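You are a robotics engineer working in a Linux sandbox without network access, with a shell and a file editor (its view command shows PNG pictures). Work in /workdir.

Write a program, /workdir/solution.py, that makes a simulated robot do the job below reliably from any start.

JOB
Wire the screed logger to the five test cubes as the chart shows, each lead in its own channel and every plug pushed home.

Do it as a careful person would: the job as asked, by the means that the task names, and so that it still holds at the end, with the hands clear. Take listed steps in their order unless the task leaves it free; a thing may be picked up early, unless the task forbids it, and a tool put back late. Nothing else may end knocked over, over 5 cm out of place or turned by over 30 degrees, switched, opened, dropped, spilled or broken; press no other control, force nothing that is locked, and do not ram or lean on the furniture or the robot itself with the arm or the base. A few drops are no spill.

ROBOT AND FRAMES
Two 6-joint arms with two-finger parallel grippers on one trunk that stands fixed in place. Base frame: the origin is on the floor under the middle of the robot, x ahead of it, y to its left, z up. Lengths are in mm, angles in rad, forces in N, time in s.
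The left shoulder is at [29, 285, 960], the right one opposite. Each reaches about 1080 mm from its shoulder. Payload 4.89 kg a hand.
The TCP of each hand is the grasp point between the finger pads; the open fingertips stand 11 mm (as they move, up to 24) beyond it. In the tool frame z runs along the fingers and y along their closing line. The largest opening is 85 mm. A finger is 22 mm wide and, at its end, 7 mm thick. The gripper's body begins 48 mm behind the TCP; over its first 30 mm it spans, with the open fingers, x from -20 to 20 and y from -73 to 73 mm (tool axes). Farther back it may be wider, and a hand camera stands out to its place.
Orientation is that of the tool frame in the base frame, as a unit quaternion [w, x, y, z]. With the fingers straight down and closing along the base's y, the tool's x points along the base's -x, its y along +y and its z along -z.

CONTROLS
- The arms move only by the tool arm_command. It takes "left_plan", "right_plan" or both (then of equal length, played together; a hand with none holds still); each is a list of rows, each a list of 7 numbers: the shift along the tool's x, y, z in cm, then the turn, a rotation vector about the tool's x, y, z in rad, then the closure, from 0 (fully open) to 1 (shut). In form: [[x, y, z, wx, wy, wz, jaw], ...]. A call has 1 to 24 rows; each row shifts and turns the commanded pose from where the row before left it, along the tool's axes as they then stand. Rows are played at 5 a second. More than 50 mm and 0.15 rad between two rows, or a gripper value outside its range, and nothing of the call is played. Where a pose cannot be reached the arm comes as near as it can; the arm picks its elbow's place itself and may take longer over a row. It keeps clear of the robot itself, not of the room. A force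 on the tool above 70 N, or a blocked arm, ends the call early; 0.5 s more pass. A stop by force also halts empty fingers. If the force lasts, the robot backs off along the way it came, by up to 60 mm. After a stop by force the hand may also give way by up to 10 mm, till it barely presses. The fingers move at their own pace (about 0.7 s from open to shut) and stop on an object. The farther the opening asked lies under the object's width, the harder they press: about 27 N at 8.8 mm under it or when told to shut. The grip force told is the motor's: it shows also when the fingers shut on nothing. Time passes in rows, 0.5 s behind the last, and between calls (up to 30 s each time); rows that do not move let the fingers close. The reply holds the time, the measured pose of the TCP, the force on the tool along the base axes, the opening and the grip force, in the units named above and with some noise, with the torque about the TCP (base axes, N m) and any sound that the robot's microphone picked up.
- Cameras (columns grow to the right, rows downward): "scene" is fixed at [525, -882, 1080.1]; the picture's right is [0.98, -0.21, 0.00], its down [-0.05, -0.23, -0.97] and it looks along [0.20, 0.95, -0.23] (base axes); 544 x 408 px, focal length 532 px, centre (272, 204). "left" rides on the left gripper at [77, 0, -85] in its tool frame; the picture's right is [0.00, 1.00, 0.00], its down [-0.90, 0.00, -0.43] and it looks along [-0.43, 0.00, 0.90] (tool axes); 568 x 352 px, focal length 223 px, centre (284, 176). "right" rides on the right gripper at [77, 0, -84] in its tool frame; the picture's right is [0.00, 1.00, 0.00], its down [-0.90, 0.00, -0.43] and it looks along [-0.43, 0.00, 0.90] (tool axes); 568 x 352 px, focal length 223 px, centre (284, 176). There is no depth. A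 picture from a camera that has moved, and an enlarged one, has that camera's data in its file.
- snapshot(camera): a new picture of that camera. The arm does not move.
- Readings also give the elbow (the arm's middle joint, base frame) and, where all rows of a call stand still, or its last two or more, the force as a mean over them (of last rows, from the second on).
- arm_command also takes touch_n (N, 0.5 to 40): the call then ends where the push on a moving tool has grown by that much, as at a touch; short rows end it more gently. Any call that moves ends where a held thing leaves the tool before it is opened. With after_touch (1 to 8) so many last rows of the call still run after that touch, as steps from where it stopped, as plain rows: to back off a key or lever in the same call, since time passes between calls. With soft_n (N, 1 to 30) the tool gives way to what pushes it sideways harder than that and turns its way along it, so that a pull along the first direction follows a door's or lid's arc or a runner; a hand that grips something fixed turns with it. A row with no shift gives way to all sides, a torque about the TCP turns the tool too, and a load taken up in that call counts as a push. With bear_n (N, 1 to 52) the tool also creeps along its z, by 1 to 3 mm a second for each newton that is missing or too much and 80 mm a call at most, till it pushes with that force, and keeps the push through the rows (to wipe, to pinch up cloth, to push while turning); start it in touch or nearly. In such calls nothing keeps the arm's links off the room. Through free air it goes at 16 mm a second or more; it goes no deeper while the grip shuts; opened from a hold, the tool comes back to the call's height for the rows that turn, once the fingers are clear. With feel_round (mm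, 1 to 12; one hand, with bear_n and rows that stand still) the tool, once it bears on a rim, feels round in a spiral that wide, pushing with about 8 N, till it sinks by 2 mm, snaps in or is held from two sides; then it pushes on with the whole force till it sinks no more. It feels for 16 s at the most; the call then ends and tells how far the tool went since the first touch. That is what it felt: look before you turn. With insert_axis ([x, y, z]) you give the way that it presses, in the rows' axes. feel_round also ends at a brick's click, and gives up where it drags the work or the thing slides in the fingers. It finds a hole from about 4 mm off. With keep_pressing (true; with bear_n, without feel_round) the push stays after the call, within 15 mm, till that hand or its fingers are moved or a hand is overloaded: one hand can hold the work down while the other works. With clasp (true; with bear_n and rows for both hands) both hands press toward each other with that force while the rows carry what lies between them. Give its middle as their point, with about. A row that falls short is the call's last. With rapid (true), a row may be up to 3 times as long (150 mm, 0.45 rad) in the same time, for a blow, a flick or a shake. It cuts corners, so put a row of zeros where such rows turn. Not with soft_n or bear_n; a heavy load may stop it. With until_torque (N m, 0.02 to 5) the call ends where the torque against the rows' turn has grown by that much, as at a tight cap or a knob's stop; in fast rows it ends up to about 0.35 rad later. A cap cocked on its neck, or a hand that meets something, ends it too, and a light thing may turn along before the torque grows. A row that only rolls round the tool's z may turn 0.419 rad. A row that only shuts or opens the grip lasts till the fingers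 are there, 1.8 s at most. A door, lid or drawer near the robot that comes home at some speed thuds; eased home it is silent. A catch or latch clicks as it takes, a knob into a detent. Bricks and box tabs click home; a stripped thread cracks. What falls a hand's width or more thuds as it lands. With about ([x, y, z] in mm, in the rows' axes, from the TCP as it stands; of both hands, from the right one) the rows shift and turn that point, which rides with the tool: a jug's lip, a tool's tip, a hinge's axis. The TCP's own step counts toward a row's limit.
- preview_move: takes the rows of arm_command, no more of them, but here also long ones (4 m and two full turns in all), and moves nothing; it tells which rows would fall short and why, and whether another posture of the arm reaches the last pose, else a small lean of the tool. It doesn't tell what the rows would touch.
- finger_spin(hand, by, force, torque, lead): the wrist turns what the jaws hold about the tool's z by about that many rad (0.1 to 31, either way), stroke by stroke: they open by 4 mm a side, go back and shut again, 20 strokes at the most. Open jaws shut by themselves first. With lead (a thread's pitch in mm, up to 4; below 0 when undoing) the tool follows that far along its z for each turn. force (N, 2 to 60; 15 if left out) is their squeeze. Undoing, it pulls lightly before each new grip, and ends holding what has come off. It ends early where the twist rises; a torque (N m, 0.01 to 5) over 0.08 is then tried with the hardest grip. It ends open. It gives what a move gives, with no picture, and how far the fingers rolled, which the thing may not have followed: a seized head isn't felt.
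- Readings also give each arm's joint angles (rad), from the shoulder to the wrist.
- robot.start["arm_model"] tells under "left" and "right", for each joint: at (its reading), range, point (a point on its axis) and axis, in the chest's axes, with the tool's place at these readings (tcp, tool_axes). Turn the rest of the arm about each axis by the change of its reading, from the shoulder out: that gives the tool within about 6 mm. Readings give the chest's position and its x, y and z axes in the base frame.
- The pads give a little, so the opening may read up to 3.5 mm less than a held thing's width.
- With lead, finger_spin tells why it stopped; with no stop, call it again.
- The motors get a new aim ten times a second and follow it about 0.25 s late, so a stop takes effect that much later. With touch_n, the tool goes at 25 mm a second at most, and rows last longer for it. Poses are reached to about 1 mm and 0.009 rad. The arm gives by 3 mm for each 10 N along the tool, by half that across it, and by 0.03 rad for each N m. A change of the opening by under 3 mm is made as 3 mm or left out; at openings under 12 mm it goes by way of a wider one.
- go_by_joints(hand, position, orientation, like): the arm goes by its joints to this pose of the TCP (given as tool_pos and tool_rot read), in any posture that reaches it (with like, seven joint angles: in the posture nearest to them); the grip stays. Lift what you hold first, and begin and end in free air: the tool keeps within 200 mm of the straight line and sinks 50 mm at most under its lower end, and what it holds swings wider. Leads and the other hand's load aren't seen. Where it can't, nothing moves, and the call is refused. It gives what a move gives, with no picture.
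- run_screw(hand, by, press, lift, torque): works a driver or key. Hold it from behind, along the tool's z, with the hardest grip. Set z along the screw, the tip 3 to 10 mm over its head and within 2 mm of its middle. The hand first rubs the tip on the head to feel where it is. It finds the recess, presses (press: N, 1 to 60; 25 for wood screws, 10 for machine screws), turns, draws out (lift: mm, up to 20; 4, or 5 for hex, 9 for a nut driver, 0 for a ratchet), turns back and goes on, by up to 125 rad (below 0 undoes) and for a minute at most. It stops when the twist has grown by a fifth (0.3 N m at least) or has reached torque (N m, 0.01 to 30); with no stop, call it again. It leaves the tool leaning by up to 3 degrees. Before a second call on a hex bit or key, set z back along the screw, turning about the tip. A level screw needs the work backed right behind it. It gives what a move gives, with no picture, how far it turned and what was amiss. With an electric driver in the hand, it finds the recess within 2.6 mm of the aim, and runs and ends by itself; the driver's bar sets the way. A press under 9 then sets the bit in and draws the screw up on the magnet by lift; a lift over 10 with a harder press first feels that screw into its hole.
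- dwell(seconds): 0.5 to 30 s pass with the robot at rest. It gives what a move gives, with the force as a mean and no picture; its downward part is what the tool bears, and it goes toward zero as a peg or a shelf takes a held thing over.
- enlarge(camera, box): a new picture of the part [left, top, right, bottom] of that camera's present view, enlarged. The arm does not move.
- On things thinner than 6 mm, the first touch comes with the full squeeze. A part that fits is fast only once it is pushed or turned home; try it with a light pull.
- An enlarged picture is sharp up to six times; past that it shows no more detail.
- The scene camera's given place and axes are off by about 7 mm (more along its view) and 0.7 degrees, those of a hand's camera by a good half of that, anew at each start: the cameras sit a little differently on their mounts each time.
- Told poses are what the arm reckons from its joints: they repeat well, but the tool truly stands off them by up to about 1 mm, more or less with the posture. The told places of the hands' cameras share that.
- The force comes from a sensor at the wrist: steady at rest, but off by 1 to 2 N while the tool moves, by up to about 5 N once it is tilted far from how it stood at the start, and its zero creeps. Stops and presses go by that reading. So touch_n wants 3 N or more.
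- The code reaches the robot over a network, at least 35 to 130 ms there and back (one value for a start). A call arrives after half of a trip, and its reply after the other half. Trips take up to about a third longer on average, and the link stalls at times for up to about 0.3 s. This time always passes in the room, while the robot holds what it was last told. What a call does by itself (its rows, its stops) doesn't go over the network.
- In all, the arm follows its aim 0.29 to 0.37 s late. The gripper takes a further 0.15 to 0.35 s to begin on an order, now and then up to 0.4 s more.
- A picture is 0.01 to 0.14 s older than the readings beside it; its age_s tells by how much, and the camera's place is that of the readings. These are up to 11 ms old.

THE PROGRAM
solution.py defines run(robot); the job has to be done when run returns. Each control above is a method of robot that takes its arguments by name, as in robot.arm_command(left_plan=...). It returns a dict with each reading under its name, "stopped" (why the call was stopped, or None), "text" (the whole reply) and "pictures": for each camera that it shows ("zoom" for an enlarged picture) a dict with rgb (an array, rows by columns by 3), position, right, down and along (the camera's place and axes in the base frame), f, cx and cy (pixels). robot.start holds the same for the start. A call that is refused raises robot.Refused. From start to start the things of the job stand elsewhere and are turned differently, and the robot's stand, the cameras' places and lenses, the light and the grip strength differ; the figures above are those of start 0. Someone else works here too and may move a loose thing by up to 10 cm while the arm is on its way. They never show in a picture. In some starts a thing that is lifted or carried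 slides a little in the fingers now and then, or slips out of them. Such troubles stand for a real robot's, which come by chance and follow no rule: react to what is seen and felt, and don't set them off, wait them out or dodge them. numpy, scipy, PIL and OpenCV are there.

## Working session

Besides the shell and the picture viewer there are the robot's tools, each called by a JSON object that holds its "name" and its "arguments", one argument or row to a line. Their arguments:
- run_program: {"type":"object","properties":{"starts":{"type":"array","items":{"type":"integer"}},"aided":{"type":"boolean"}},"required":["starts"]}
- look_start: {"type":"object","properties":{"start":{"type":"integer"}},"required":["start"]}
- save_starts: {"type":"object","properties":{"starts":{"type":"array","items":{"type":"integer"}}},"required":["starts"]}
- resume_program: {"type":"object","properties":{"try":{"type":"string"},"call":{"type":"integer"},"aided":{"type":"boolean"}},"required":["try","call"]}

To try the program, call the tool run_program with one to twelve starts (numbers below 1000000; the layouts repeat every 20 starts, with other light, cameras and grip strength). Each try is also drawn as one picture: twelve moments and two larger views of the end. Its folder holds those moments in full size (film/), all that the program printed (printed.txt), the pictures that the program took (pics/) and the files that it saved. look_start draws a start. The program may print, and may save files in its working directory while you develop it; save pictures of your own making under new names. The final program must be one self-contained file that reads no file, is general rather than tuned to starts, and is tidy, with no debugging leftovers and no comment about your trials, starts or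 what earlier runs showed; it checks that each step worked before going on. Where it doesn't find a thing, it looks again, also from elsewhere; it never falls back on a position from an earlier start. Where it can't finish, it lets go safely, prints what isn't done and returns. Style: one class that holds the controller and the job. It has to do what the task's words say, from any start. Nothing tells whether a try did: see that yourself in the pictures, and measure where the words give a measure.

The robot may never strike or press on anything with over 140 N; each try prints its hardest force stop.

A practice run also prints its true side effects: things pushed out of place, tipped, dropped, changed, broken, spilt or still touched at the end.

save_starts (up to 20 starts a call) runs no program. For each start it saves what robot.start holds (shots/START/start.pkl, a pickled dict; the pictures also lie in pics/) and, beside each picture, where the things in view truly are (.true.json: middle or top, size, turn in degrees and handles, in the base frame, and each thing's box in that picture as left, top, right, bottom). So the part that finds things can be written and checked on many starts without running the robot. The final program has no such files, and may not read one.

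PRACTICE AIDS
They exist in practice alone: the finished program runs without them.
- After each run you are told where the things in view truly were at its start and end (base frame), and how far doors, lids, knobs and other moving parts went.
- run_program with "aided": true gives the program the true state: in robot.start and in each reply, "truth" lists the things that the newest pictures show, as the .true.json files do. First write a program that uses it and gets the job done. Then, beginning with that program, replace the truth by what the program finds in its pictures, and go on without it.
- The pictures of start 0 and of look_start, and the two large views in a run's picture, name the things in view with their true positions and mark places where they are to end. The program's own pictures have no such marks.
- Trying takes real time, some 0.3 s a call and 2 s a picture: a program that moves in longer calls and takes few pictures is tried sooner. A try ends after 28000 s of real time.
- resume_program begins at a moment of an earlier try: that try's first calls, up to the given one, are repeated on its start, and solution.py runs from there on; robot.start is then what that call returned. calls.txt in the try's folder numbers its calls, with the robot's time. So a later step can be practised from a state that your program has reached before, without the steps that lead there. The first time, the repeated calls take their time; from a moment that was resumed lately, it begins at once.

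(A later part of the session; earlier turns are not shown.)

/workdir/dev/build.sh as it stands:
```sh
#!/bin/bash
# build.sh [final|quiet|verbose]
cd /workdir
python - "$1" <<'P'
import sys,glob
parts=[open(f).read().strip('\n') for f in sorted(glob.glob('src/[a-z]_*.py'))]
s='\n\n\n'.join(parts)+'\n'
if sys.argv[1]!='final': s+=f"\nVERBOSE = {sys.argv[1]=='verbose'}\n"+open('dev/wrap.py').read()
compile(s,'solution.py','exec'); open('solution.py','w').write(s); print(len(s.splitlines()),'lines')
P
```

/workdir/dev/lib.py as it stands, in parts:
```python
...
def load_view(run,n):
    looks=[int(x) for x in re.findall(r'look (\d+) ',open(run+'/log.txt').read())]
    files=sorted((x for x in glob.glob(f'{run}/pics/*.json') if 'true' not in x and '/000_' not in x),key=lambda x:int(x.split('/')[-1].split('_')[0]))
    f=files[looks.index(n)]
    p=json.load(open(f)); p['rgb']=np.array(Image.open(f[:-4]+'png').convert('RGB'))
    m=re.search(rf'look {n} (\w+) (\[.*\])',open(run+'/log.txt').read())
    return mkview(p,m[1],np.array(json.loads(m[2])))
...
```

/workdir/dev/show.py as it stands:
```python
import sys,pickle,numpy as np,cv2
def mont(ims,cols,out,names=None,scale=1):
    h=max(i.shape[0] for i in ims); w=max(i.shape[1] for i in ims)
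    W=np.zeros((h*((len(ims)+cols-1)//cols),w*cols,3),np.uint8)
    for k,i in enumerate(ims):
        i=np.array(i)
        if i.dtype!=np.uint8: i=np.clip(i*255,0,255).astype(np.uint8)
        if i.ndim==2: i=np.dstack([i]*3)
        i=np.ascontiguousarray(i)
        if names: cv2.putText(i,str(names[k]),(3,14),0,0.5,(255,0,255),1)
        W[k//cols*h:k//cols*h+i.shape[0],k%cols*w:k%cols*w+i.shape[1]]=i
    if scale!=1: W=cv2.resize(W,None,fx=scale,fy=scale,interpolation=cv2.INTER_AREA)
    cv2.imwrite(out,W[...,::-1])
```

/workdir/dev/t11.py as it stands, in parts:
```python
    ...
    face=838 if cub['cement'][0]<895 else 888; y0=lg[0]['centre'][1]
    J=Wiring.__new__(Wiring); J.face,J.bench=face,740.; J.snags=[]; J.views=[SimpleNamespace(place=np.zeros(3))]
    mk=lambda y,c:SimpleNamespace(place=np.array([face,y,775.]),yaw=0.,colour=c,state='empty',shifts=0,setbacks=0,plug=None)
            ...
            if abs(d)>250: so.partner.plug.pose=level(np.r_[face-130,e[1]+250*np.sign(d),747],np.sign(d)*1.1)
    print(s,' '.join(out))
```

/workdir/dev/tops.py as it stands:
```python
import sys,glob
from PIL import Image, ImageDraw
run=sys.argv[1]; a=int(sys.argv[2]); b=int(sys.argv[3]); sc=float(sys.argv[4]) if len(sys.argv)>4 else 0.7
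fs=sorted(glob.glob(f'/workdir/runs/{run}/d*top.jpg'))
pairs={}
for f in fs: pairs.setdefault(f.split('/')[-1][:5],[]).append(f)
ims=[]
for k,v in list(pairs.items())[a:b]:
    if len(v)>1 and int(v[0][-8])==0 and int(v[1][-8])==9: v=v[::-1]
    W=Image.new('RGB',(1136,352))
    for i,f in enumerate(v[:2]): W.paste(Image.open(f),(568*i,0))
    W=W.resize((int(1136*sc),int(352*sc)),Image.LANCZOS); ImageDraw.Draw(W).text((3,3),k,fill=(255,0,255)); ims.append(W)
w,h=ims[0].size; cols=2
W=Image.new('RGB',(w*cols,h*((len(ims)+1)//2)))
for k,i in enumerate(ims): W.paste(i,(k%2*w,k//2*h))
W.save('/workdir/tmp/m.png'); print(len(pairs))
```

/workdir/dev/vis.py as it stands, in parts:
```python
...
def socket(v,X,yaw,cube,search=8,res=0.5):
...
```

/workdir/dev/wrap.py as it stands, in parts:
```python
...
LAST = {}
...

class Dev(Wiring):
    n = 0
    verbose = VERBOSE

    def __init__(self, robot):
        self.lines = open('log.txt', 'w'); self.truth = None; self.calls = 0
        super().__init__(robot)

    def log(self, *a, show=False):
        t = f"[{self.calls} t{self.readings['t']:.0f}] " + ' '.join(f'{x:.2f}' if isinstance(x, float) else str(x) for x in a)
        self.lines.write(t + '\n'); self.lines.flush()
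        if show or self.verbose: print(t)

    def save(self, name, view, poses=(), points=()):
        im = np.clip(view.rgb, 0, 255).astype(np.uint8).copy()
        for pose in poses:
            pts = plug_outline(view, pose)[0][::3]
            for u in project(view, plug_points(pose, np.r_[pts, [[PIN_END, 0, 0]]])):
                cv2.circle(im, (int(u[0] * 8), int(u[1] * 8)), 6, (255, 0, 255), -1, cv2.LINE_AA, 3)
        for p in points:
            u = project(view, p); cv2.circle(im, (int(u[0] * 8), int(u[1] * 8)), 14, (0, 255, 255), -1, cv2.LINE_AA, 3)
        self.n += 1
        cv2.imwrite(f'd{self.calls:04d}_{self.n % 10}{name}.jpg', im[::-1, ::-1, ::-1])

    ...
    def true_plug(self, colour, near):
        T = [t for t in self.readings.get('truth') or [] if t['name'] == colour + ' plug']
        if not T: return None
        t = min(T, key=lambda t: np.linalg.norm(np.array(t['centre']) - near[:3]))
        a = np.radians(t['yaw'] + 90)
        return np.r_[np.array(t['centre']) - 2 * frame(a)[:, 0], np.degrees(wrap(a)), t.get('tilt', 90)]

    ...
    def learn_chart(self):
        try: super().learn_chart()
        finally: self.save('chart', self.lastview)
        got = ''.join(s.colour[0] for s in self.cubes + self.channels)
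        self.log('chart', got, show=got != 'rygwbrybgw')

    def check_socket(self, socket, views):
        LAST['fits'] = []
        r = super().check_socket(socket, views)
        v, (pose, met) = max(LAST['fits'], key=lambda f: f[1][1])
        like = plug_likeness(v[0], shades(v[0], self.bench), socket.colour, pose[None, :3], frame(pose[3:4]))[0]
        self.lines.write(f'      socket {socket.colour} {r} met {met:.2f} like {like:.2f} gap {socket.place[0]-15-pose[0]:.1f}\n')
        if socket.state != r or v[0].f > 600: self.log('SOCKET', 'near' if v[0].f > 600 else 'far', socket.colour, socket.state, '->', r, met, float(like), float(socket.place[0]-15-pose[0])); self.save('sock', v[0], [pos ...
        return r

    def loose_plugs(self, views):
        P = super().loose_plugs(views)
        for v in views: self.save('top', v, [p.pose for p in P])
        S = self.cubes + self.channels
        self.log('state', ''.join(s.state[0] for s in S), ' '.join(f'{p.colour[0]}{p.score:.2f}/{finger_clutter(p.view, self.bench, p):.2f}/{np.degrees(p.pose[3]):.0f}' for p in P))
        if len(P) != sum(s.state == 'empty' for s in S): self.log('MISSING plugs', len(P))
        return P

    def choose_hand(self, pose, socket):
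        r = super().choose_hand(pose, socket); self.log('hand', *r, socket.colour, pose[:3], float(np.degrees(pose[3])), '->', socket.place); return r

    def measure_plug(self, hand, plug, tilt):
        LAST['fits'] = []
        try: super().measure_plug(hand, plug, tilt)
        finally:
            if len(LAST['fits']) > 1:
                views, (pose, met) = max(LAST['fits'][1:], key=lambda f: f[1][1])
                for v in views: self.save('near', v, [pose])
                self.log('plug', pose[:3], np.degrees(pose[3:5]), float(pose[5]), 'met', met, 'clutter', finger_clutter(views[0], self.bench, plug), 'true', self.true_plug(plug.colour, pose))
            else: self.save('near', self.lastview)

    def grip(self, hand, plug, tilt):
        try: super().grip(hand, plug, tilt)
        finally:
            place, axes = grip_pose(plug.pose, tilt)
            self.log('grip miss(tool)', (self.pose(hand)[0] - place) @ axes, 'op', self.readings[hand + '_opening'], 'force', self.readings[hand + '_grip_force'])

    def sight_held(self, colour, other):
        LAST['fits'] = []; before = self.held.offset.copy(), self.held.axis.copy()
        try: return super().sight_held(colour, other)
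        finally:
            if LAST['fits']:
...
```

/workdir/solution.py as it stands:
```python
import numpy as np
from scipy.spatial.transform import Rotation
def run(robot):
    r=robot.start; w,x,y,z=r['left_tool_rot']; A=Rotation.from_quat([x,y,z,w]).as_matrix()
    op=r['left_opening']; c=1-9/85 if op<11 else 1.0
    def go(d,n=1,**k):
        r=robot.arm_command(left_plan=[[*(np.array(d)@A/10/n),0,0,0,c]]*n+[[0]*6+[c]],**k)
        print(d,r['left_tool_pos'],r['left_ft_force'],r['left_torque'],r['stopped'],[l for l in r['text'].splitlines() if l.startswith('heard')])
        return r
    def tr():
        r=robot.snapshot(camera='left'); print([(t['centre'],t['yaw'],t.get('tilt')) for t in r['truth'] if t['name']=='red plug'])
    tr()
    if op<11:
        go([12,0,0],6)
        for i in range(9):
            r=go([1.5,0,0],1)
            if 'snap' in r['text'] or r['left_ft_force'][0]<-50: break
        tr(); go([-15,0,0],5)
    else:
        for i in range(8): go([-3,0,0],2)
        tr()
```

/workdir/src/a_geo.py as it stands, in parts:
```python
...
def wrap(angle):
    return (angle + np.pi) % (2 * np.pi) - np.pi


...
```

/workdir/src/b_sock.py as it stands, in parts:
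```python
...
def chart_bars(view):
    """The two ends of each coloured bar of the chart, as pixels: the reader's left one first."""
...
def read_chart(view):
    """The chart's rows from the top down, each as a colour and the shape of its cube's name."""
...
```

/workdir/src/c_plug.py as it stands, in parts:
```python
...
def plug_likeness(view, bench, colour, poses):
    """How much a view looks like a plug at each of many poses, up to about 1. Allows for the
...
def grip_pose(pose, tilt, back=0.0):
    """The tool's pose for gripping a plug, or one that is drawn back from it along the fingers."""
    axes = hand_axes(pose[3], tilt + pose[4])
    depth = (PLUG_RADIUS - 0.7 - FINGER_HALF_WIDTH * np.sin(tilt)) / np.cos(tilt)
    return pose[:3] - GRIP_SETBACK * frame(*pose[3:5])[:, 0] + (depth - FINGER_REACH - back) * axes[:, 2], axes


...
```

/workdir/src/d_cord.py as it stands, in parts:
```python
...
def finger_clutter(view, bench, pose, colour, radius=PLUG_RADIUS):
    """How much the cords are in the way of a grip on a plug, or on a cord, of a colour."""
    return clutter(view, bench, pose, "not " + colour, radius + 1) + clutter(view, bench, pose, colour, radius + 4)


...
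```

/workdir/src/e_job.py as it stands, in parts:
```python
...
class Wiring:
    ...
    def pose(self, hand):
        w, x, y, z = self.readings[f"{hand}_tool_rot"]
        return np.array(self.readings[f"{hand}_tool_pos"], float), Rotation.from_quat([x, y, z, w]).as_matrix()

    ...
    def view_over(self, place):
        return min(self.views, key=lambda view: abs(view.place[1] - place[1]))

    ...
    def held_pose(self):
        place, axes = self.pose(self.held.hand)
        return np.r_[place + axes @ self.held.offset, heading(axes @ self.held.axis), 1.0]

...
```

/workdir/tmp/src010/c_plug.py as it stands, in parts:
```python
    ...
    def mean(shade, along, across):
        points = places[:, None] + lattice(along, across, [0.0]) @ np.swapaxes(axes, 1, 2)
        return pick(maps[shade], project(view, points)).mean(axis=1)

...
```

```bash
cd /workdir/dev && python - <<'E'
s=open('t11.py').read()
a=s.index("    cub={"); b=s.index("    J=Wiring")
s=s[:a]+"""    m=np.mean([t['centre'] for t in T if t['name'].endswith('plug')],axis=0)
    face=838 if m[0]<768 else 888; y0=round((m[1]-24-10)/50)*50+10
    cub={n:[0,y0+y] for n,y in zip(('gypsum','cement','mortar','concrete','leveller'),(293,214,-220,135,-136))}
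"""+s[b:]
s=s.replace("print(s,' '.join(out))","print(s,face,y0,' '.join(out))")
open('t11.py','w').write(s)
E
time python t11.py
```

```text
0 838 -90 [bL -195>-202] wL gR wR bL bR [rR 145>104] gL rR [yR 295>236] rL yR yL
1 838 -40 gR wL gL rR bL wR bR [yR 296>230] rL yR yL
2 888 -40 wR [gR -9>-106] rL rR wL gR gL bL bR yR yL
3 888 -40 wL gR bL wR bR [rR 151>104] rL gL rR yR yL
4 888 -140 wR wL gR bL bR rR gL rL yR yL
5 838 60 wR wL gR bL bR [gL 52>86] rR [rL 176>182] gL yR yL rL
6 838 -140 wL wR gR bL bR [rR 141>104] rL rR gL yR yL
7 888 10 gR gL rR rL yR yL [bL -222>-226] wL wR bL bR
8 888 -40 wL wR gR bL bR [rR 149>44] gL rR yR rL yL
9 888 10 wR wL gR bL bR [gL 71>92] rR gL [yR 310>314] rL yR yL
10 888 110 wR wL gR bL bR [rR 138>104] gL rR yR rL yL
11 888 -140 wR wL gR bL bR [gL 53>80] rR gL [rL 187>182] yR yL rL
12 838 10 wR wL gR bL bR [rR 139>38] gL rR yR rL yL
13 888 10 wR wL gR bL bR [rR 151>104] rL gL rR yR yL
14 838 -40 [gR 6>2] wR wL gR bL bR [rR 164>98] gL rR yR rL yL
15 888 -40 gR wL wR bL bR [gL 33>134] rR gL [rL 164>182] yR yL rL
16 888 60 [bL -194>-196] wL wR gR bL bR [gL 89>122] rR gL yR rL yL
17 838 -140 wL wR bL bR [rR 141>68] gR rR gL [rL 196>182] yR [rL 182>182] yL rL
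18 888 -40 wR wL gR gL rR bL bR yR rL yL
19 838 -40 [bL -189>-82] wR wL bR [gR 3>-112] bL gR [gL 60>80] rR [rL 171>182] gL yR yL rL
real	0m6.683s
user	0m6.766s
sys	0m0.052s
```

```bash
cd /workdir && python - <<'E'
s=open('dev/wrap.py').read()
a=s.index('    def check_socket')
s=s[:a]+'''    def check_socket(self, socket, views):
        LAST['fits'] = []
        r = super().check_socket(socket, views)
        v, (pose, met) = max(LAST['fits'], key=lambda f: f[1][1])
        like = plug_likeness(v[0], self.bench, socket.colour, pose[None])[0]
        self.lines.write(f'      socket {socket.colour} {r} met {met:.2f} like {like:.2f} gap {socket.place[0]-15-pose[0]:.1f}\\n')
        if socket.state != r or v[0].f > 600: self.log('SOCKET', 'near' if v[0].f > 600 else 'far', socket.colour, socket.state, '->', r, met, float(like), float(socket.place[0]-15-pose[0])); self.save('sock', v[0], [pose]); self.events.append('sock' + r[0])
        return r

    def look_over_bench(self, attempt):
        super().look_over_bench(attempt); self.top_call = self.calls
        for side, v in zip('LR', self.views): cv2.imwrite(f'd{self.top_call:04d}_{side}top.jpg', np.clip(v.rgb, 0, 255).astype(np.uint8)[::-1, ::-1, ::-1])

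    def find_loose_plugs(self):
        super().find_loose_plugs()
        P = [s.plug for s in self.sockets if s.plug]
        for side, v in zip('LR', self.views): self.save('', v, [p.pose for p in P], file=f'd{self.top_call:04d}_{side}top.jpg')
        self.log('state', ''.join(s.state[0] for s in self.sockets), ' '.join(f'{p.colour[0]}{p.score:.2f}/{finger_clutter(self.view_over(p.pose), self.bench, p.pose, p.colour):.2f}/{np.degrees(p.pose[3]):.0f}' for p in P))
        if len(P) != sum(s.state == 'empty' for s in self.sockets): self.log('MISSING plugs', len(P)); self.events.append('missing')

    def choose_hand(self, start, goal, *a):
        r = super().choose_hand(start, goal, *a); self.log('hand', *r, start[:3], float(np.degrees(start[3])), '->', goal[:3]); return r

    def measure_plug(self, hand, plug, tilt):
        LAST['fits'] = []
        try: return super().measure_plug(hand, plug, tilt)
        finally:
            if LAST['fits']:
                views, (pose, met) = max(LAST['fits'][1:] or LAST['fits'], key=lambda f: f[1][1])
                for v in views: self.save('near', v, [pose])
                self.log('plug', plug.colour, pose[:3], np.degrees(pose[3:5]), float(pose[5]), 'met', met, 'clutter', finger_clutter(views[0], self.bench, pose, plug.colour), 'true', self.true_plug(plug.colour, pose))
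            else: self.save('near', self.lastview)

    def close_on(self, hand, pose, tilt):
        try: return super().close_on(hand, pose, tilt)
        finally:
            place, axes = grip_pose(pose, tilt)
            self.log('grip miss(tool)', (self.pose(hand)[0] - place) @ axes, 'op', self.readings[hand + '_opening'], 'force', self.readings[hand + '_grip_force'])

    def sight_held(self, colour, other):
        LAST['fits'] = []; before = self.held.offset.copy(), self.held.axis.copy()
        try: return super().sight_held(colour, other)
        finally:
            if LAST['fits']:
                views, (pose, met) = max(LAST['fits'], key=lambda f: f[1][1])
                self.save('held', views[0], [pose])
                self.log('held', self.held.offset, 'd', self.held.offset - before[0], 'ang', np.degrees(pose[3:5]), float(pose[5]), 'met', met, len(LAST['fits']), 'true-est', None if self.true_plug(colour, pose) is None else self.true_plug(colour, pose) - np.r_[pose[:3], 0, 0])

    def find_hole(self, socket):
        LAST.pop('rim', None)
        try:
            r = super().find_hole(socket); self.log('hole by', r - self.held_pose()[:3], 'vs survey', LAST['rim'][1][0] - socket.place, 'score', LAST['rim'][1][1]); return r
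        finally:
            if 'rim' in LAST: self.save('rim', LAST['rim'][0], points=[LAST['rim'][1][0]])

    def push_home(self, socket, way):
        super().push_home(socket, way); self.log('inserted', socket.colour, self.sounds or 'NO SNAP')
        if 'snap' not in self.sounds: self.events.append('NOSNAP-FAST')

    def name(self, s):
        return s.colour[0] + ('L' if s.place[1] > s.partner.place[1] else 'R')

    def act(self, text):
        self.events.append(text); self.log('ACT', text)

    def plug_in(self, s):
        self.act(self.name(s)); super().plug_in(s)

    def give_way(self, s, spot):
        self.act(f'>{self.name(s)}'); super().give_way(s, spot)

    def push_again(self, s):
        self.act(f'again{self.name(s)}'); super().push_again(s)

    def drag_clear(self, s):
        self.act(f'drag{self.name(s)}'); LAST.pop('trace', None)
        try: super().drag_clear(s)
        finally:
            if 'trace' in LAST: self.save('drag', LAST['trace'][0], [s.plug.pose], [p[:3] for p in LAST['trace'][1]])

    def report(self, text):
        self.log('SETBACK', text)
        self.events.append('!' + ' '.join(text.split()[-3:])[:22] + '!')


def run(robot):
    job = Dev(robot); t = time.time()
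    job.run()
    job.log('END', ''.join(s.state[0] for s in job.sockets), ' '.join(job.events)[:700], show=True)
'''
s=s.replace("self.calls = 0\n","self.calls = 0; self.events = []\n",1)
s=s.replace("def save(self, name, view, poses=(), points=()):","def save(self, name, view, poses=(), points=(), file=None):")
s=s.replace("cv2.imwrite(f'd{self.calls:04d}_{self.n % 10}{name}.jpg'","cv2.imwrite(file or f'd{self.calls:04d}_{self.n % 10}{name}.jpg'")
s=s.replace("class Dev(Wiring):","""_trace_cord = trace_cord


def trace_cord(view, *a):
    r = _trace_cord(view, *a); LAST['trace'] = (view, r); return r


class Dev(Wiring):""")
s=s.replace("show=got != 'rygwbrybgw'","show=got != 'rygwbrybgw'")
open('dev/wrap.py','w').write(s)
s=open('dev/tops.py').read().replace("    if len(v)>1 and int(v[0][-8])==0 and int(v[1][-8])==9: v=v[::-1]\n","")
open('dev/tops.py','w').write(s)
E
dev/build.sh quiet && python -m pyflakes solution.py 2>&1 | head; cd dev; python - <<'E'
from lib import *
for run in sorted(glob.glob('/workdir/runs/010_*')):
    L=open(run+'/log.txt').read().splitlines(); i=[k for k,l in enumerate(L) if '] chart' in l][0]
    n=[int(x.split()[1]) for x in L[:i] if x.startswith('   look')][-2:]
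    print(run[-6:],chart_bars(load_view(run,n[0])) is not None,[c for c,_ in read_chart(load_view(run,n[1]))])
E
```

```text
1462 lines
python3.13: No module named pyflakes
start1 True ['red', 'yellow', 'blue', 'green', 'white']
start2 True ['red', 'yellow', 'blue', 'green', 'white']
start3 True ['red', 'yellow', 'blue', 'green', 'white']
start4 True ['red', 'yellow', 'blue', 'green', 'white']
start5 True ['red', 'yellow', 'blue', 'green', 'white']
start6 True ['red', 'yellow', 'blue', 'green', 'white']
start8 True ['red', 'yellow', 'blue', 'green', 'white']
start9 True ['red', 'yellow', 'blue', 'green', 'white']
```

{"name": "run_program", "arguments": {
  "starts": [1,3,5,8,9,10,11,12],
  "aided": true
}}

```text
start 1: the program ran to its end; ended at 1753 s after 1005 calls; force stops 0; side effects: none; picture: runs/015_start1/film.png
truly, at the start (base frame, mm): red lead middle [590.0, 125.0, 738.0]; red plug middle [685.0, 161.0, 747.0], turned -86.0 degrees; red plug middle [689.0, 103.0, 747.0], turned -86.0 degrees; yellow lead middle [644.0, 304.0, 743.0]; yellow plug middle [747.0, 315.0, 747.0], turned -101.0 degrees; yellow plug middle [735.0, 256.0, 747.0], turned -101.0 degrees; blue lead middle [628.0, -277.0, 744.0]; blue plug middle [717.0, -234.0, 747.0], turned -84.0 degrees; blue plug middle [735.0, -299.0, 747.0], turned -85.0 degrees; green lead middle [626.0, -22.0, 743.0]; green plug middle [727.0, -4.0, 747.0], turned -97.0 degrees; green plug middle [720.0, -63.0, 747.0], turned -97.0 degrees; white lead middle [635.0, -161.0, 743.0]; white plug middle [748.0, -143.0, 747.0], turned -95.0 degrees; white plug middle [718.0, -202.0, 747.0], turned -97.0 degrees; cement cube middle [873.0, 174.0, 775.0], turned -90.0 degrees
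truly, at the end (base frame, mm): red lead middle [737.0, 143.0, 755.0]; red plug middle [825.0, 252.0, 775.0], turned -90.0 degrees; red plug middle [825.0, 36.0, 775.0], turned -91.0 degrees; yellow lead middle [731.0, 86.0, 756.0]; yellow plug middle [826.0, 174.0, 775.0], turned -90.0 degrees; yellow plug middle [826.0, -2.0, 775.0], turned -90.0 degrees; blue lead middle [701.0, -220.0, 779.0]; blue plug middle [638.0, -270.0, 747.0], turned -29.0 degrees; blue plug middle [825.0, -254.0, 775.0], turned -90.0 degrees; green lead middle [731.0, 8.0, 754.0]; green plug middle [825.0, 96.0, 775.0], turned -90.0 degrees; green plug middle [826.0, -78.0, 775.0], turned -91.0 degrees; white lead middle [690.0, -113.0, 753.0]; white plug middle [826.0, -116.0, 775.0], turned -90.0 degrees; white plug middle [666.0, -248.0, 748.0], turned 178.0 degrees; dark stain pot middle [663.0, 565.0, 763.0], turned -90.0 degrees
[1005 t1752] END hhhehhhehh !not be read.! >wL gR gL rR wL >bL !the blue plug.! dragbL missing >yR missing bR !not get down.! wR !the white plug.! rL !the red plug.! dragrL yR missing yL missing rL missing dragwR wR !the white plug.! dragwR wR !the white plug.! dragwR !to be gripped.! wR !the white plug.! dragwR !to be gripped.! >wR !the white plug.! dragwR !to be gripped.! >wR !not get down.! bL !the blue plug.! dragbL !to be gripped.! bL !the blue plug.! dragbL !to be gripped.! dragwR !to be gripped.! bL !the blue plug.! dragbL !to be gripped.! wR !it was seen.! wR !not get down.! bL !not get down.! bR bL !not get down.! dragbL !not get down.! dragwR bL !the blue plug.! bL !it was seen.! wR !not get down.! dragbL !to

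start 3: the program ran to its end; ended at 2229 s after 1182 calls; force stops 0; side effects: none; picture: runs/015_start3/film.png
truly, at the start (base frame, mm): red lead middle [703.0, 93.0, 744.0]; red plug middle [772.0, 168.0, 747.0], turned -61.0 degrees; red plug middle [808.0, 111.0, 747.0], turned -65.0 degrees; yellow lead middle [645.0, 294.0, 739.0]; yellow plug middle [740.0, 333.0, 747.0], turned -84.0 degrees; yellow plug middle [746.0, 275.0, 747.0], turned -84.0 degrees; blue lead middle [682.0, -261.0, 744.0]; blue plug middle [782.0, -239.0, 747.0], turned -94.0 degrees; blue plug middle [779.0, -299.0, 747.0], turned -94.0 degrees; green lead middle [706.0, 50.0, 744.0]; green plug middle [807.0, 21.0, 747.0], turned -122.0 degrees; green plug middle [772.0, -28.0, 747.0], turned -122.0 degrees; white lead middle [676.0, -168.0, 742.0]; white plug middle [762.0, -111.0, 747.0], turned -73.0 degrees; white plug middle [780.0, -169.0, 747.0], turned -73.0 degrees; mortar cube middle [923.0, -254.0, 775.0], turned -90.0 degrees
truly, at the end (base frame, mm): red lead middle [771.0, 145.0, 748.0]; red plug middle [875.0, 251.0, 775.0], turned -90.0 degrees; red plug middle [762.0, -38.0, 747.0], turned 167.0 degrees; yellow lead middle [768.0, 78.0, 761.0]; yellow plug middle [875.0, 173.0, 775.0], turned -89.0 degrees; yellow plug middle [841.0, -10.0, 774.0], turned -91.0 degrees; blue lead middle [750.0, -249.0, 750.0]; blue plug middle [816.0, -192.0, 747.0], turned -81.0 degrees; blue plug middle [875.0, -254.0, 775.0], turned -90.0 degrees; green lead middle [731.0, -57.0, 750.0]; green plug middle [794.0, 55.0, 747.0], turned -42.0 degrees; green plug middle [851.0, -87.0, 775.0], turned -87.0 degrees; white lead middle [755.0,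 -179.0, 750.0]; white plug middle [820.0, -109.0, 747.0], turned -64.0 degrees; white plug middle [874.0, -181.0, 775.0], turned -89.0 degrees; dark stain pot middle [713.0, 565.0, 763.0], turned -90.0 degrees
[1182 t2229] END hhehheeeee wL gR bL wR bR >rR rL >gL !the green plug.! draggL yR yL gL !the green plug.! draggL gL !the green plug.! draggL sockp sockp againwL !not snap in.! socke sockh sockp sockp sockp sockp socke socke againyR NOSNAP-FAST socke socke sockp sockp sockp sockp sockp socke againyR NOSNAP-FAST sockh sockh sockp sockp sockp socke againyR !not snap in.! socke sockp sockp sockh againbL !not get down.! sockp socke sockp sockp againbL !not snap in.! sockp sockp againyR !not snap in.! sockp sockp againyR !not get down.! againyR !not snap in.! againgR !not snap in.! sockp socke socke socke >bL wL !lead is caught.! sockp socke wL !lead is caught.! wL !lead is caught.! wL !lead is caught.! sockp socke >yR !the

start 5: the program ran to its end; ended at 901 s after 505 calls; force stops 0; side effects: none; picture: runs/015_start5/film.png
truly, at the start (base frame, mm): red lead middle [666.0, 247.0, 744.0]; red plug middle [768.0, 236.0, 747.0], turned -114.0 degrees; red plug middle [744.0, 181.0, 747.0], turned -113.0 degrees; yellow lead middle [653.0, 277.0, 743.0]; yellow plug middle [722.0, 362.0, 747.0], turned -55.0 degrees; yellow plug middle [747.0, 302.0, 747.0], turned -56.0 degrees; blue lead middle [644.0, -198.0, 743.0]; blue plug middle [750.0, -195.0, 747.0], turned -102.0 degrees; blue plug middle [729.0, -250.0, 747.0], turned -108.0 degrees; green lead middle [679.0, 111.0, 743.0]; green plug middle [781.0, 112.0, 747.0], turned -106.0 degrees; green plug middle [765.0, 55.0, 747.0], turned -106.0 degrees; white lead middle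 [655.0, -64.0, 743.0]; white plug middle [729.0, 5.0, 747.0], turned -63.0 degrees; white plug middle [758.0, -48.0, 747.0], turned -63.0 degrees; mortar cube middle [865.0, -166.0, 775.0], turned -93.0 degrees
truly, at the end (base frame, mm): red lead middle [736.0, 238.0, 757.0]; red plug middle [825.0, 351.0, 775.0], turned -90.0 degrees; red plug middle [826.0, 136.0, 775.0], turned -90.0 degrees; yellow lead middle [731.0, 186.0, 757.0]; yellow plug middle [826.0, 274.0, 775.0], turned -90.0 degrees; yellow plug middle [826.0, 98.0, 775.0], turned -90.0 degrees; blue lead middle [737.0, -51.0, 760.0]; blue plug middle [826.0, 59.0, 775.0], turned -89.0 degrees; blue plug middle [826.0, -166.0, 775.0], turned -90.0 degrees; green lead middle [731.0, 109.0, 755.0]; green plug middle [825.0, 196.0, 775.0], turned -90.0 degrees; green plug middle [826.0, 22.0, 775.0], turned -90.0 degrees; white lead middle [730.0, -46.0, 756.0]; white plug middle [826.0, -16.0, 775.0], turned -90.0 degrees; white plug middle [826.0, -76.0, 775.0], turned -90.0 degrees; gypsum cube middle [874.0, 352.0, 775.0], turned -90.0 degrees
[505 t901] END hhhhhhhhhh wR wL gR bL bR >gL rR !the red plug.! dragrR rR gL yR >rL yL rL

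start 8: the program ran to its end; ended at 1267 s after 676 calls; force stops 0; side effects: none; picture: runs/015_start8/film.png
truly, at the start (base frame, mm): red lead middle [726.0, 91.0, 743.0]; red plug middle [800.0, 162.0, 747.0], turned -63.0 degrees; red plug middle [827.0, 109.0, 747.0], turned -63.0 degrees; yellow lead middle [698.0, 236.0, 743.0]; yellow plug middle [793.0, 276.0, 747.0], turned -84.0 degrees; yellow plug middle [799.0, 216.0, 747.0], turned -84.0 degrees; blue lead middle [726.0, -253.0, 743.0]; blue plug middle [828.0, -269.0, 747.0], turned -116.0 degrees; blue plug middle [802.0, -323.0, 747.0], turned -116.0 degrees; green lead middle [724.0, 1.0, 744.0]; green plug middle [818.0, 38.0, 747.0], turned -85.0 degrees; green plug middle [826.0, -21.0, 747.0], turned -84.0 degrees; white lead middle [691.0, -180.0, 744.0]; white plug middle [786.0, -139.0, 747.0], turned -83.0 degrees; white plug middle [792.0, -198.0, 747.0], turned -82.0 degrees; felt buffer middle [783.0, 470.0, 764.0], turned -90.0 degrees
truly, at the end (base frame, mm): red lead middle [786.0, 95.0, 756.0]; red plug middle [875.0, 202.0, 775.0], turned -90.0 degrees; red plug middle [875.0, -14.0, 775.0], turned -90.0 degrees; yellow lead middle [781.0, 36.0, 757.0]; yellow plug middle [875.0, 123.0, 775.0], turned -90.0 degrees; yellow plug middle [875.0, -52.0, 775.0], turned -91.0 degrees; blue lead middle [786.0, -196.0, 757.0]; blue plug middle [876.0, -91.0, 775.0], turned -90.0 degrees; blue plug middle [875.0, -304.0, 775.0], turned -91.0 degrees; green lead middle [781.0, -45.0, 753.0]; green plug middle [875.0, 45.0, 775.0], turned -89.0 degrees; green plug middle [875.0, -128.0, 775.0], turned -90.0 degrees; white lead middle [782.0, -189.0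, 757.0]; white plug middle [876.0, -166.0, 775.0], turned -90.0 degrees; white plug middle [875.0, -226.0, 775.0], turned -90.0 degrees; dark stain pot middle [713.0, 515.0, 763.0], turned -90.0 degrees
[676 t1267] END hhhhhhhhhh gL >wL gR rR >yR rL !the red plug.! yR !the yellow plug.! >bL >wR bR wR wL !not snap in.! wL bL dragrL >rL !the red plug.! dragrL yR yL rL !the red plug.! dragrL rL

start 9: the program ran to its end; ended at 856 s after 471 calls; force stops 0; side effects: none; picture: runs/015_start9/film.png
truly, at the start (base frame, mm): red lead middle [676.0, 148.0, 743.0]; red plug middle [761.0, 205.0, 747.0], turned -73.0 degrees; red plug middle [778.0, 148.0, 747.0], turned -73.0 degrees; yellow lead middle [714.0, 306.0, 743.0]; yellow plug middle [791.0, 374.0, 747.0], turned -65.0 degrees; yellow plug middle [816.0, 320.0, 747.0], turned -65.0 degrees; blue lead middle [749.0, -265.0, 743.0]; blue plug middle [845.0, -229.0, 747.0], turned -86.0 degrees; blue plug middle [848.0, -288.0, 747.0], turned -86.0 degrees; green lead middle [710.0, 16.0, 743.0]; green plug middle [790.0, 81.0, 747.0], turned -68.0 degrees; green plug middle [813.0, 26.0, 747.0], turned -68.0 degrees; white lead middle [676.0, -99.0, 742.0]; white plug middle [762.0, -43.0, 747.0], turned -74.0 degrees; white plug middle [778.0, -100.0, 747.0], turned -74.0 degrees
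truly, at the end (base frame, mm): red lead middle [788.0, 192.0, 759.0]; red plug middle [876.0, 311.0, 775.0], turned -89.0 degrees; red plug middle [876.0, 86.0, 775.0], turned -90.0 degrees; yellow lead middle [785.0, 144.0, 757.0]; yellow plug middle [876.0, 224.0, 775.0], turned -91.0 degrees; yellow plug middle [875.0, 48.0, 775.0], turned -90.0 degrees; blue lead middle [784.0, -95.0, 759.0]; blue plug middle [875.0, 9.0, 775.0], turned -89.0 degrees; blue plug middle [875.0, -204.0, 775.0], turned -90.0 degrees; green lead middle [782.0, 59.0, 754.0]; green plug middle [875.0, 146.0, 775.0], turned -90.0 degrees; green plug middle [876.0, -28.0, 775.0], turned -90.0 degrees; white lead middle [779.0, -95.0, 756.0]; white plug middle [875.0, -66.0, 775.0], turned -90.0 degrees; white plug middle [875.0, -126.0, 775.0], turned -90.0 degrees; dark stain pot middle [713.0, 615.0, 763.0], turned -90.0 degrees
[471 t856] END hhhhhhhhhh wR wL gR bL bR >gL rR gL >yR rL yR yL

start 10: the program ran to its end; ended at 945 s after 502 calls; force stops 0; side effects: none; picture: runs/015_start10/film.png
truly, at the start (base frame, mm): red lead middle [737.0, 243.0, 743.0]; red plug middle [820.0, 305.0, 747.0], turned -70.0 degrees; red plug middle [840.0, 248.0, 747.0], turned -73.0 degrees; yellow lead middle [743.0, 401.0, 743.0]; yellow plug middle [823.0, 465.0, 747.0], turned -68.0 degrees; yellow plug middle [845.0, 410.0, 747.0], turned -68.0 degrees; blue lead middle [713.0, -198.0, 743.0]; blue plug middle [808.0, -159.0, 747.0], turned -85.0 degrees; blue plug middle [814.0, -218.0, 747.0], turned -85.0 degrees; green lead middle [711.0, 190.0, 744.0]; green plug middle [808.0, 165.0, 747.0], turned -123.0 degrees; green plug middle [782.0, 113.0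, 747.0], turned -119.0 degrees; white lead middle [737.0, -35.0, 743.0]; white plug middle [816.0, 31.0, 747.0], turned -67.0 degrees; white plug middle [840.0, -24.0, 747.0], turned -67.0 degrees; gypsum cube middle [924.0, 360.0, 775.0], turned -90.0 degrees
truly, at the end (base frame, mm): red lead middle [788.0, 246.0, 756.0]; red plug middle [875.0, 136.0, 775.0], turned -91.0 degrees; yellow lead middle [780.0, 186.0, 758.0]; yellow plug middle [876.0, 98.0, 775.0], turned -90.0 degrees; blue lead middle [788.0, -37.0, 761.0]; blue plug middle [876.0, 59.0, 775.0], turned -90.0 degrees; blue plug middle [875.0, -154.0, 775.0], turned -91.0 degrees; green lead middle [785.0, 84.0, 758.0]; green plug middle [875.0, 195.0, 775.0], turned -89.0 degrees; green plug middle [875.0, 22.0, 775.0], turned -90.0 degrees; white lead middle [779.0, -37.0, 757.0]; white plug middle [876.0, -16.0, 775.0], turned -90.0 degrees; white plug middle [875.0, -76.0, 775.0], turned -90.0 degrees; dark stain pot middle [713.0, 665.0, 763.0], turned -90.0 degrees; felt buffer middle [783.0, 620.0, 764.0], turned -90.0 degrees; light stain pot middle [713.0, 750.0, 763.0], turned -90.0 degrees
[502 t944] END hhhhhhhhhh wR missing gR >yR >wL !the white plug.! dragwL bL socke sockh bR wL gL rR yR >yL rL yL

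start 11: the program ran to its end; ended at 880 s after 462 calls; force stops 0; side effects: none; picture: runs/015_start11/film.png
truly, at the start (base frame, mm): red lead middle [661.0, 5.0, 741.0]; red plug middle [749.0, 47.0, 747.0], turned -81.0 degrees; red plug middle [765.0, -8.0, 747.0], turned -82.0 degrees; yellow lead middle [736.0, 144.0, 743.0]; yellow plug middle [819.0, 204.0, 747.0], turned -71.0 degrees; yellow plug middle [839.0, 147.0, 747.0], turned -71.0 degrees; blue lead middle [714.0, -453.0, 743.0]; blue plug middle [784.0, -378.0, 747.0], turned -60.0 degrees; blue plug middle [814.0, -429.0, 747.0], turned -60.0 degrees; green lead middle [688.0, -133.0, 744.0]; green plug middle [780.0, -87.0, 747.0], turned -78.0 degrees; green plug middle [787.0, -137.0, 747.0], turned -74.0 degrees; white lead middle [686.0, -172.0, 743.0]; white plug middle [790.0, -187.0, 747.0], turned -114.0 degrees; white plug middle [762.0, -240.0, 747.0], turned -117.0 degrees; felt buffer middle [783.0, 420.0, 764.0], turned -90.0 degrees
truly, at the end (base frame, mm): red lead middle [786.0, 42.0, 757.0]; red plug middle [876.0, 152.0, 775.0], turned -90.0 degrees; red plug middle [875.0, -64.0, 775.0], turned -90.0 degrees; yellow lead middle [781.0, -11.0, 756.0]; yellow plug middle [875.0, 73.0, 775.0], turned -90.0 degrees; yellow plug middle [876.0, -102.0, 775.0], turned -90.0 degrees; blue lead middle [785.0, -245.0, 759.0]; blue plug middle [876.0, -141.0, 775.0], turned -89.0 degrees; blue plug middle [875.0, -354.0, 775.0], turned -90.0 degrees; green lead middle [781.0, -91.0, 754.0]; green plug middle [875.0, -4.0, 775.0], turned -90.0 degrees; green plug middle [875.0, -178.0, 775.0], turned -91.0 degrees; white lead middle [779.0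, -247.0, 755.0]; white plug middle [875.0, -216.0, 775.0], turned -90.0 degrees; white plug middle [875.0, -276.0, 775.0], turned -90.0 degrees; dark stain pot middle [713.0, 465.0, 763.0], turned -90.0 degrees
[462 t880] END hhhhhhhhhh wR wL gR bL bR >gL rR gL >rL yR yL rL

start 12: the program ran to its end; ended at 836 s after 462 calls; force stops 0; side effects: none; picture: runs/015_start12/film.png
truly, at the start (base frame, mm): red lead middle [644.0, 170.0, 743.0]; red plug middle [739.0, 209.0, 747.0], turned -85.0 degrees; red plug middle [744.0, 149.0, 747.0], turned -85.0 degrees; yellow lead middle [650.0, 313.0, 743.0]; yellow plug middle [743.0, 357.0, 747.0], turned -82.0 degrees; yellow plug middle [752.0, 297.0, 747.0], turned -82.0 degrees; blue lead middle [650.0, -269.0, 743.0]; blue plug middle [736.0, -212.0, 747.0], turned -74.0 degrees; blue plug middle [753.0, -270.0, 747.0], turned -74.0 degrees; green lead middle [682.0, 99.0, 746.0]; green plug middle [789.0, 85.0, 747.0], turned -122.0 degrees; green plug middle [757.0, 35.0, 747.0], turned -122.0 degrees; white lead middle [614.0, -72.0, 742.0]; white plug middle [711.0, -37.0, 747.0], turned -87.0 degrees; white plug middle [714.0, -96.0, 747.0], turned -87.0 degrees; gypsum cube middle [873.0, 302.0, 775.0], turned -90.0 degrees
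truly, at the end (base frame, mm): red lead middle [735.0, 192.0, 759.0]; red plug middle [825.0, 302.0, 775.0], turned -90.0 degrees; red plug middle [825.0, 86.0, 775.0], turned -90.0 degrees; yellow lead middle [731.0, 141.0, 756.0]; yellow plug middle [825.0, 224.0, 775.0], turned -90.0 degrees; yellow plug middle [826.0, 48.0, 775.0], turned -91.0 degrees; blue lead middle [735.0, -95.0, 760.0]; blue plug middle [826.0, 9.0, 775.0], turned -89.0 degrees; blue plug middle [825.0, -204.0, 775.0], turned -90.0 degrees; green lead middle [731.0, 49.0, 756.0]; green plug middle [825.0, 146.0, 775.0], turned -90.0 degrees; green plug middle [825.0, -28.0, 775.0], turned -91.0 degrees; white lead middle [729.0, -96.0, 755.0]; white plug middle [825.0, -66.0, 775.0], turned -90.0 degrees; white plug middle [825.0, -126.0, 775.0], turned -90.0 degrees; gypsum cube middle [874.0, 302.0, 775.0], turned -90.0 degrees
[462 t836] END hhhhhhhhhh wR wL gR bL bR >rR gL rR >rL yR yL rL
```

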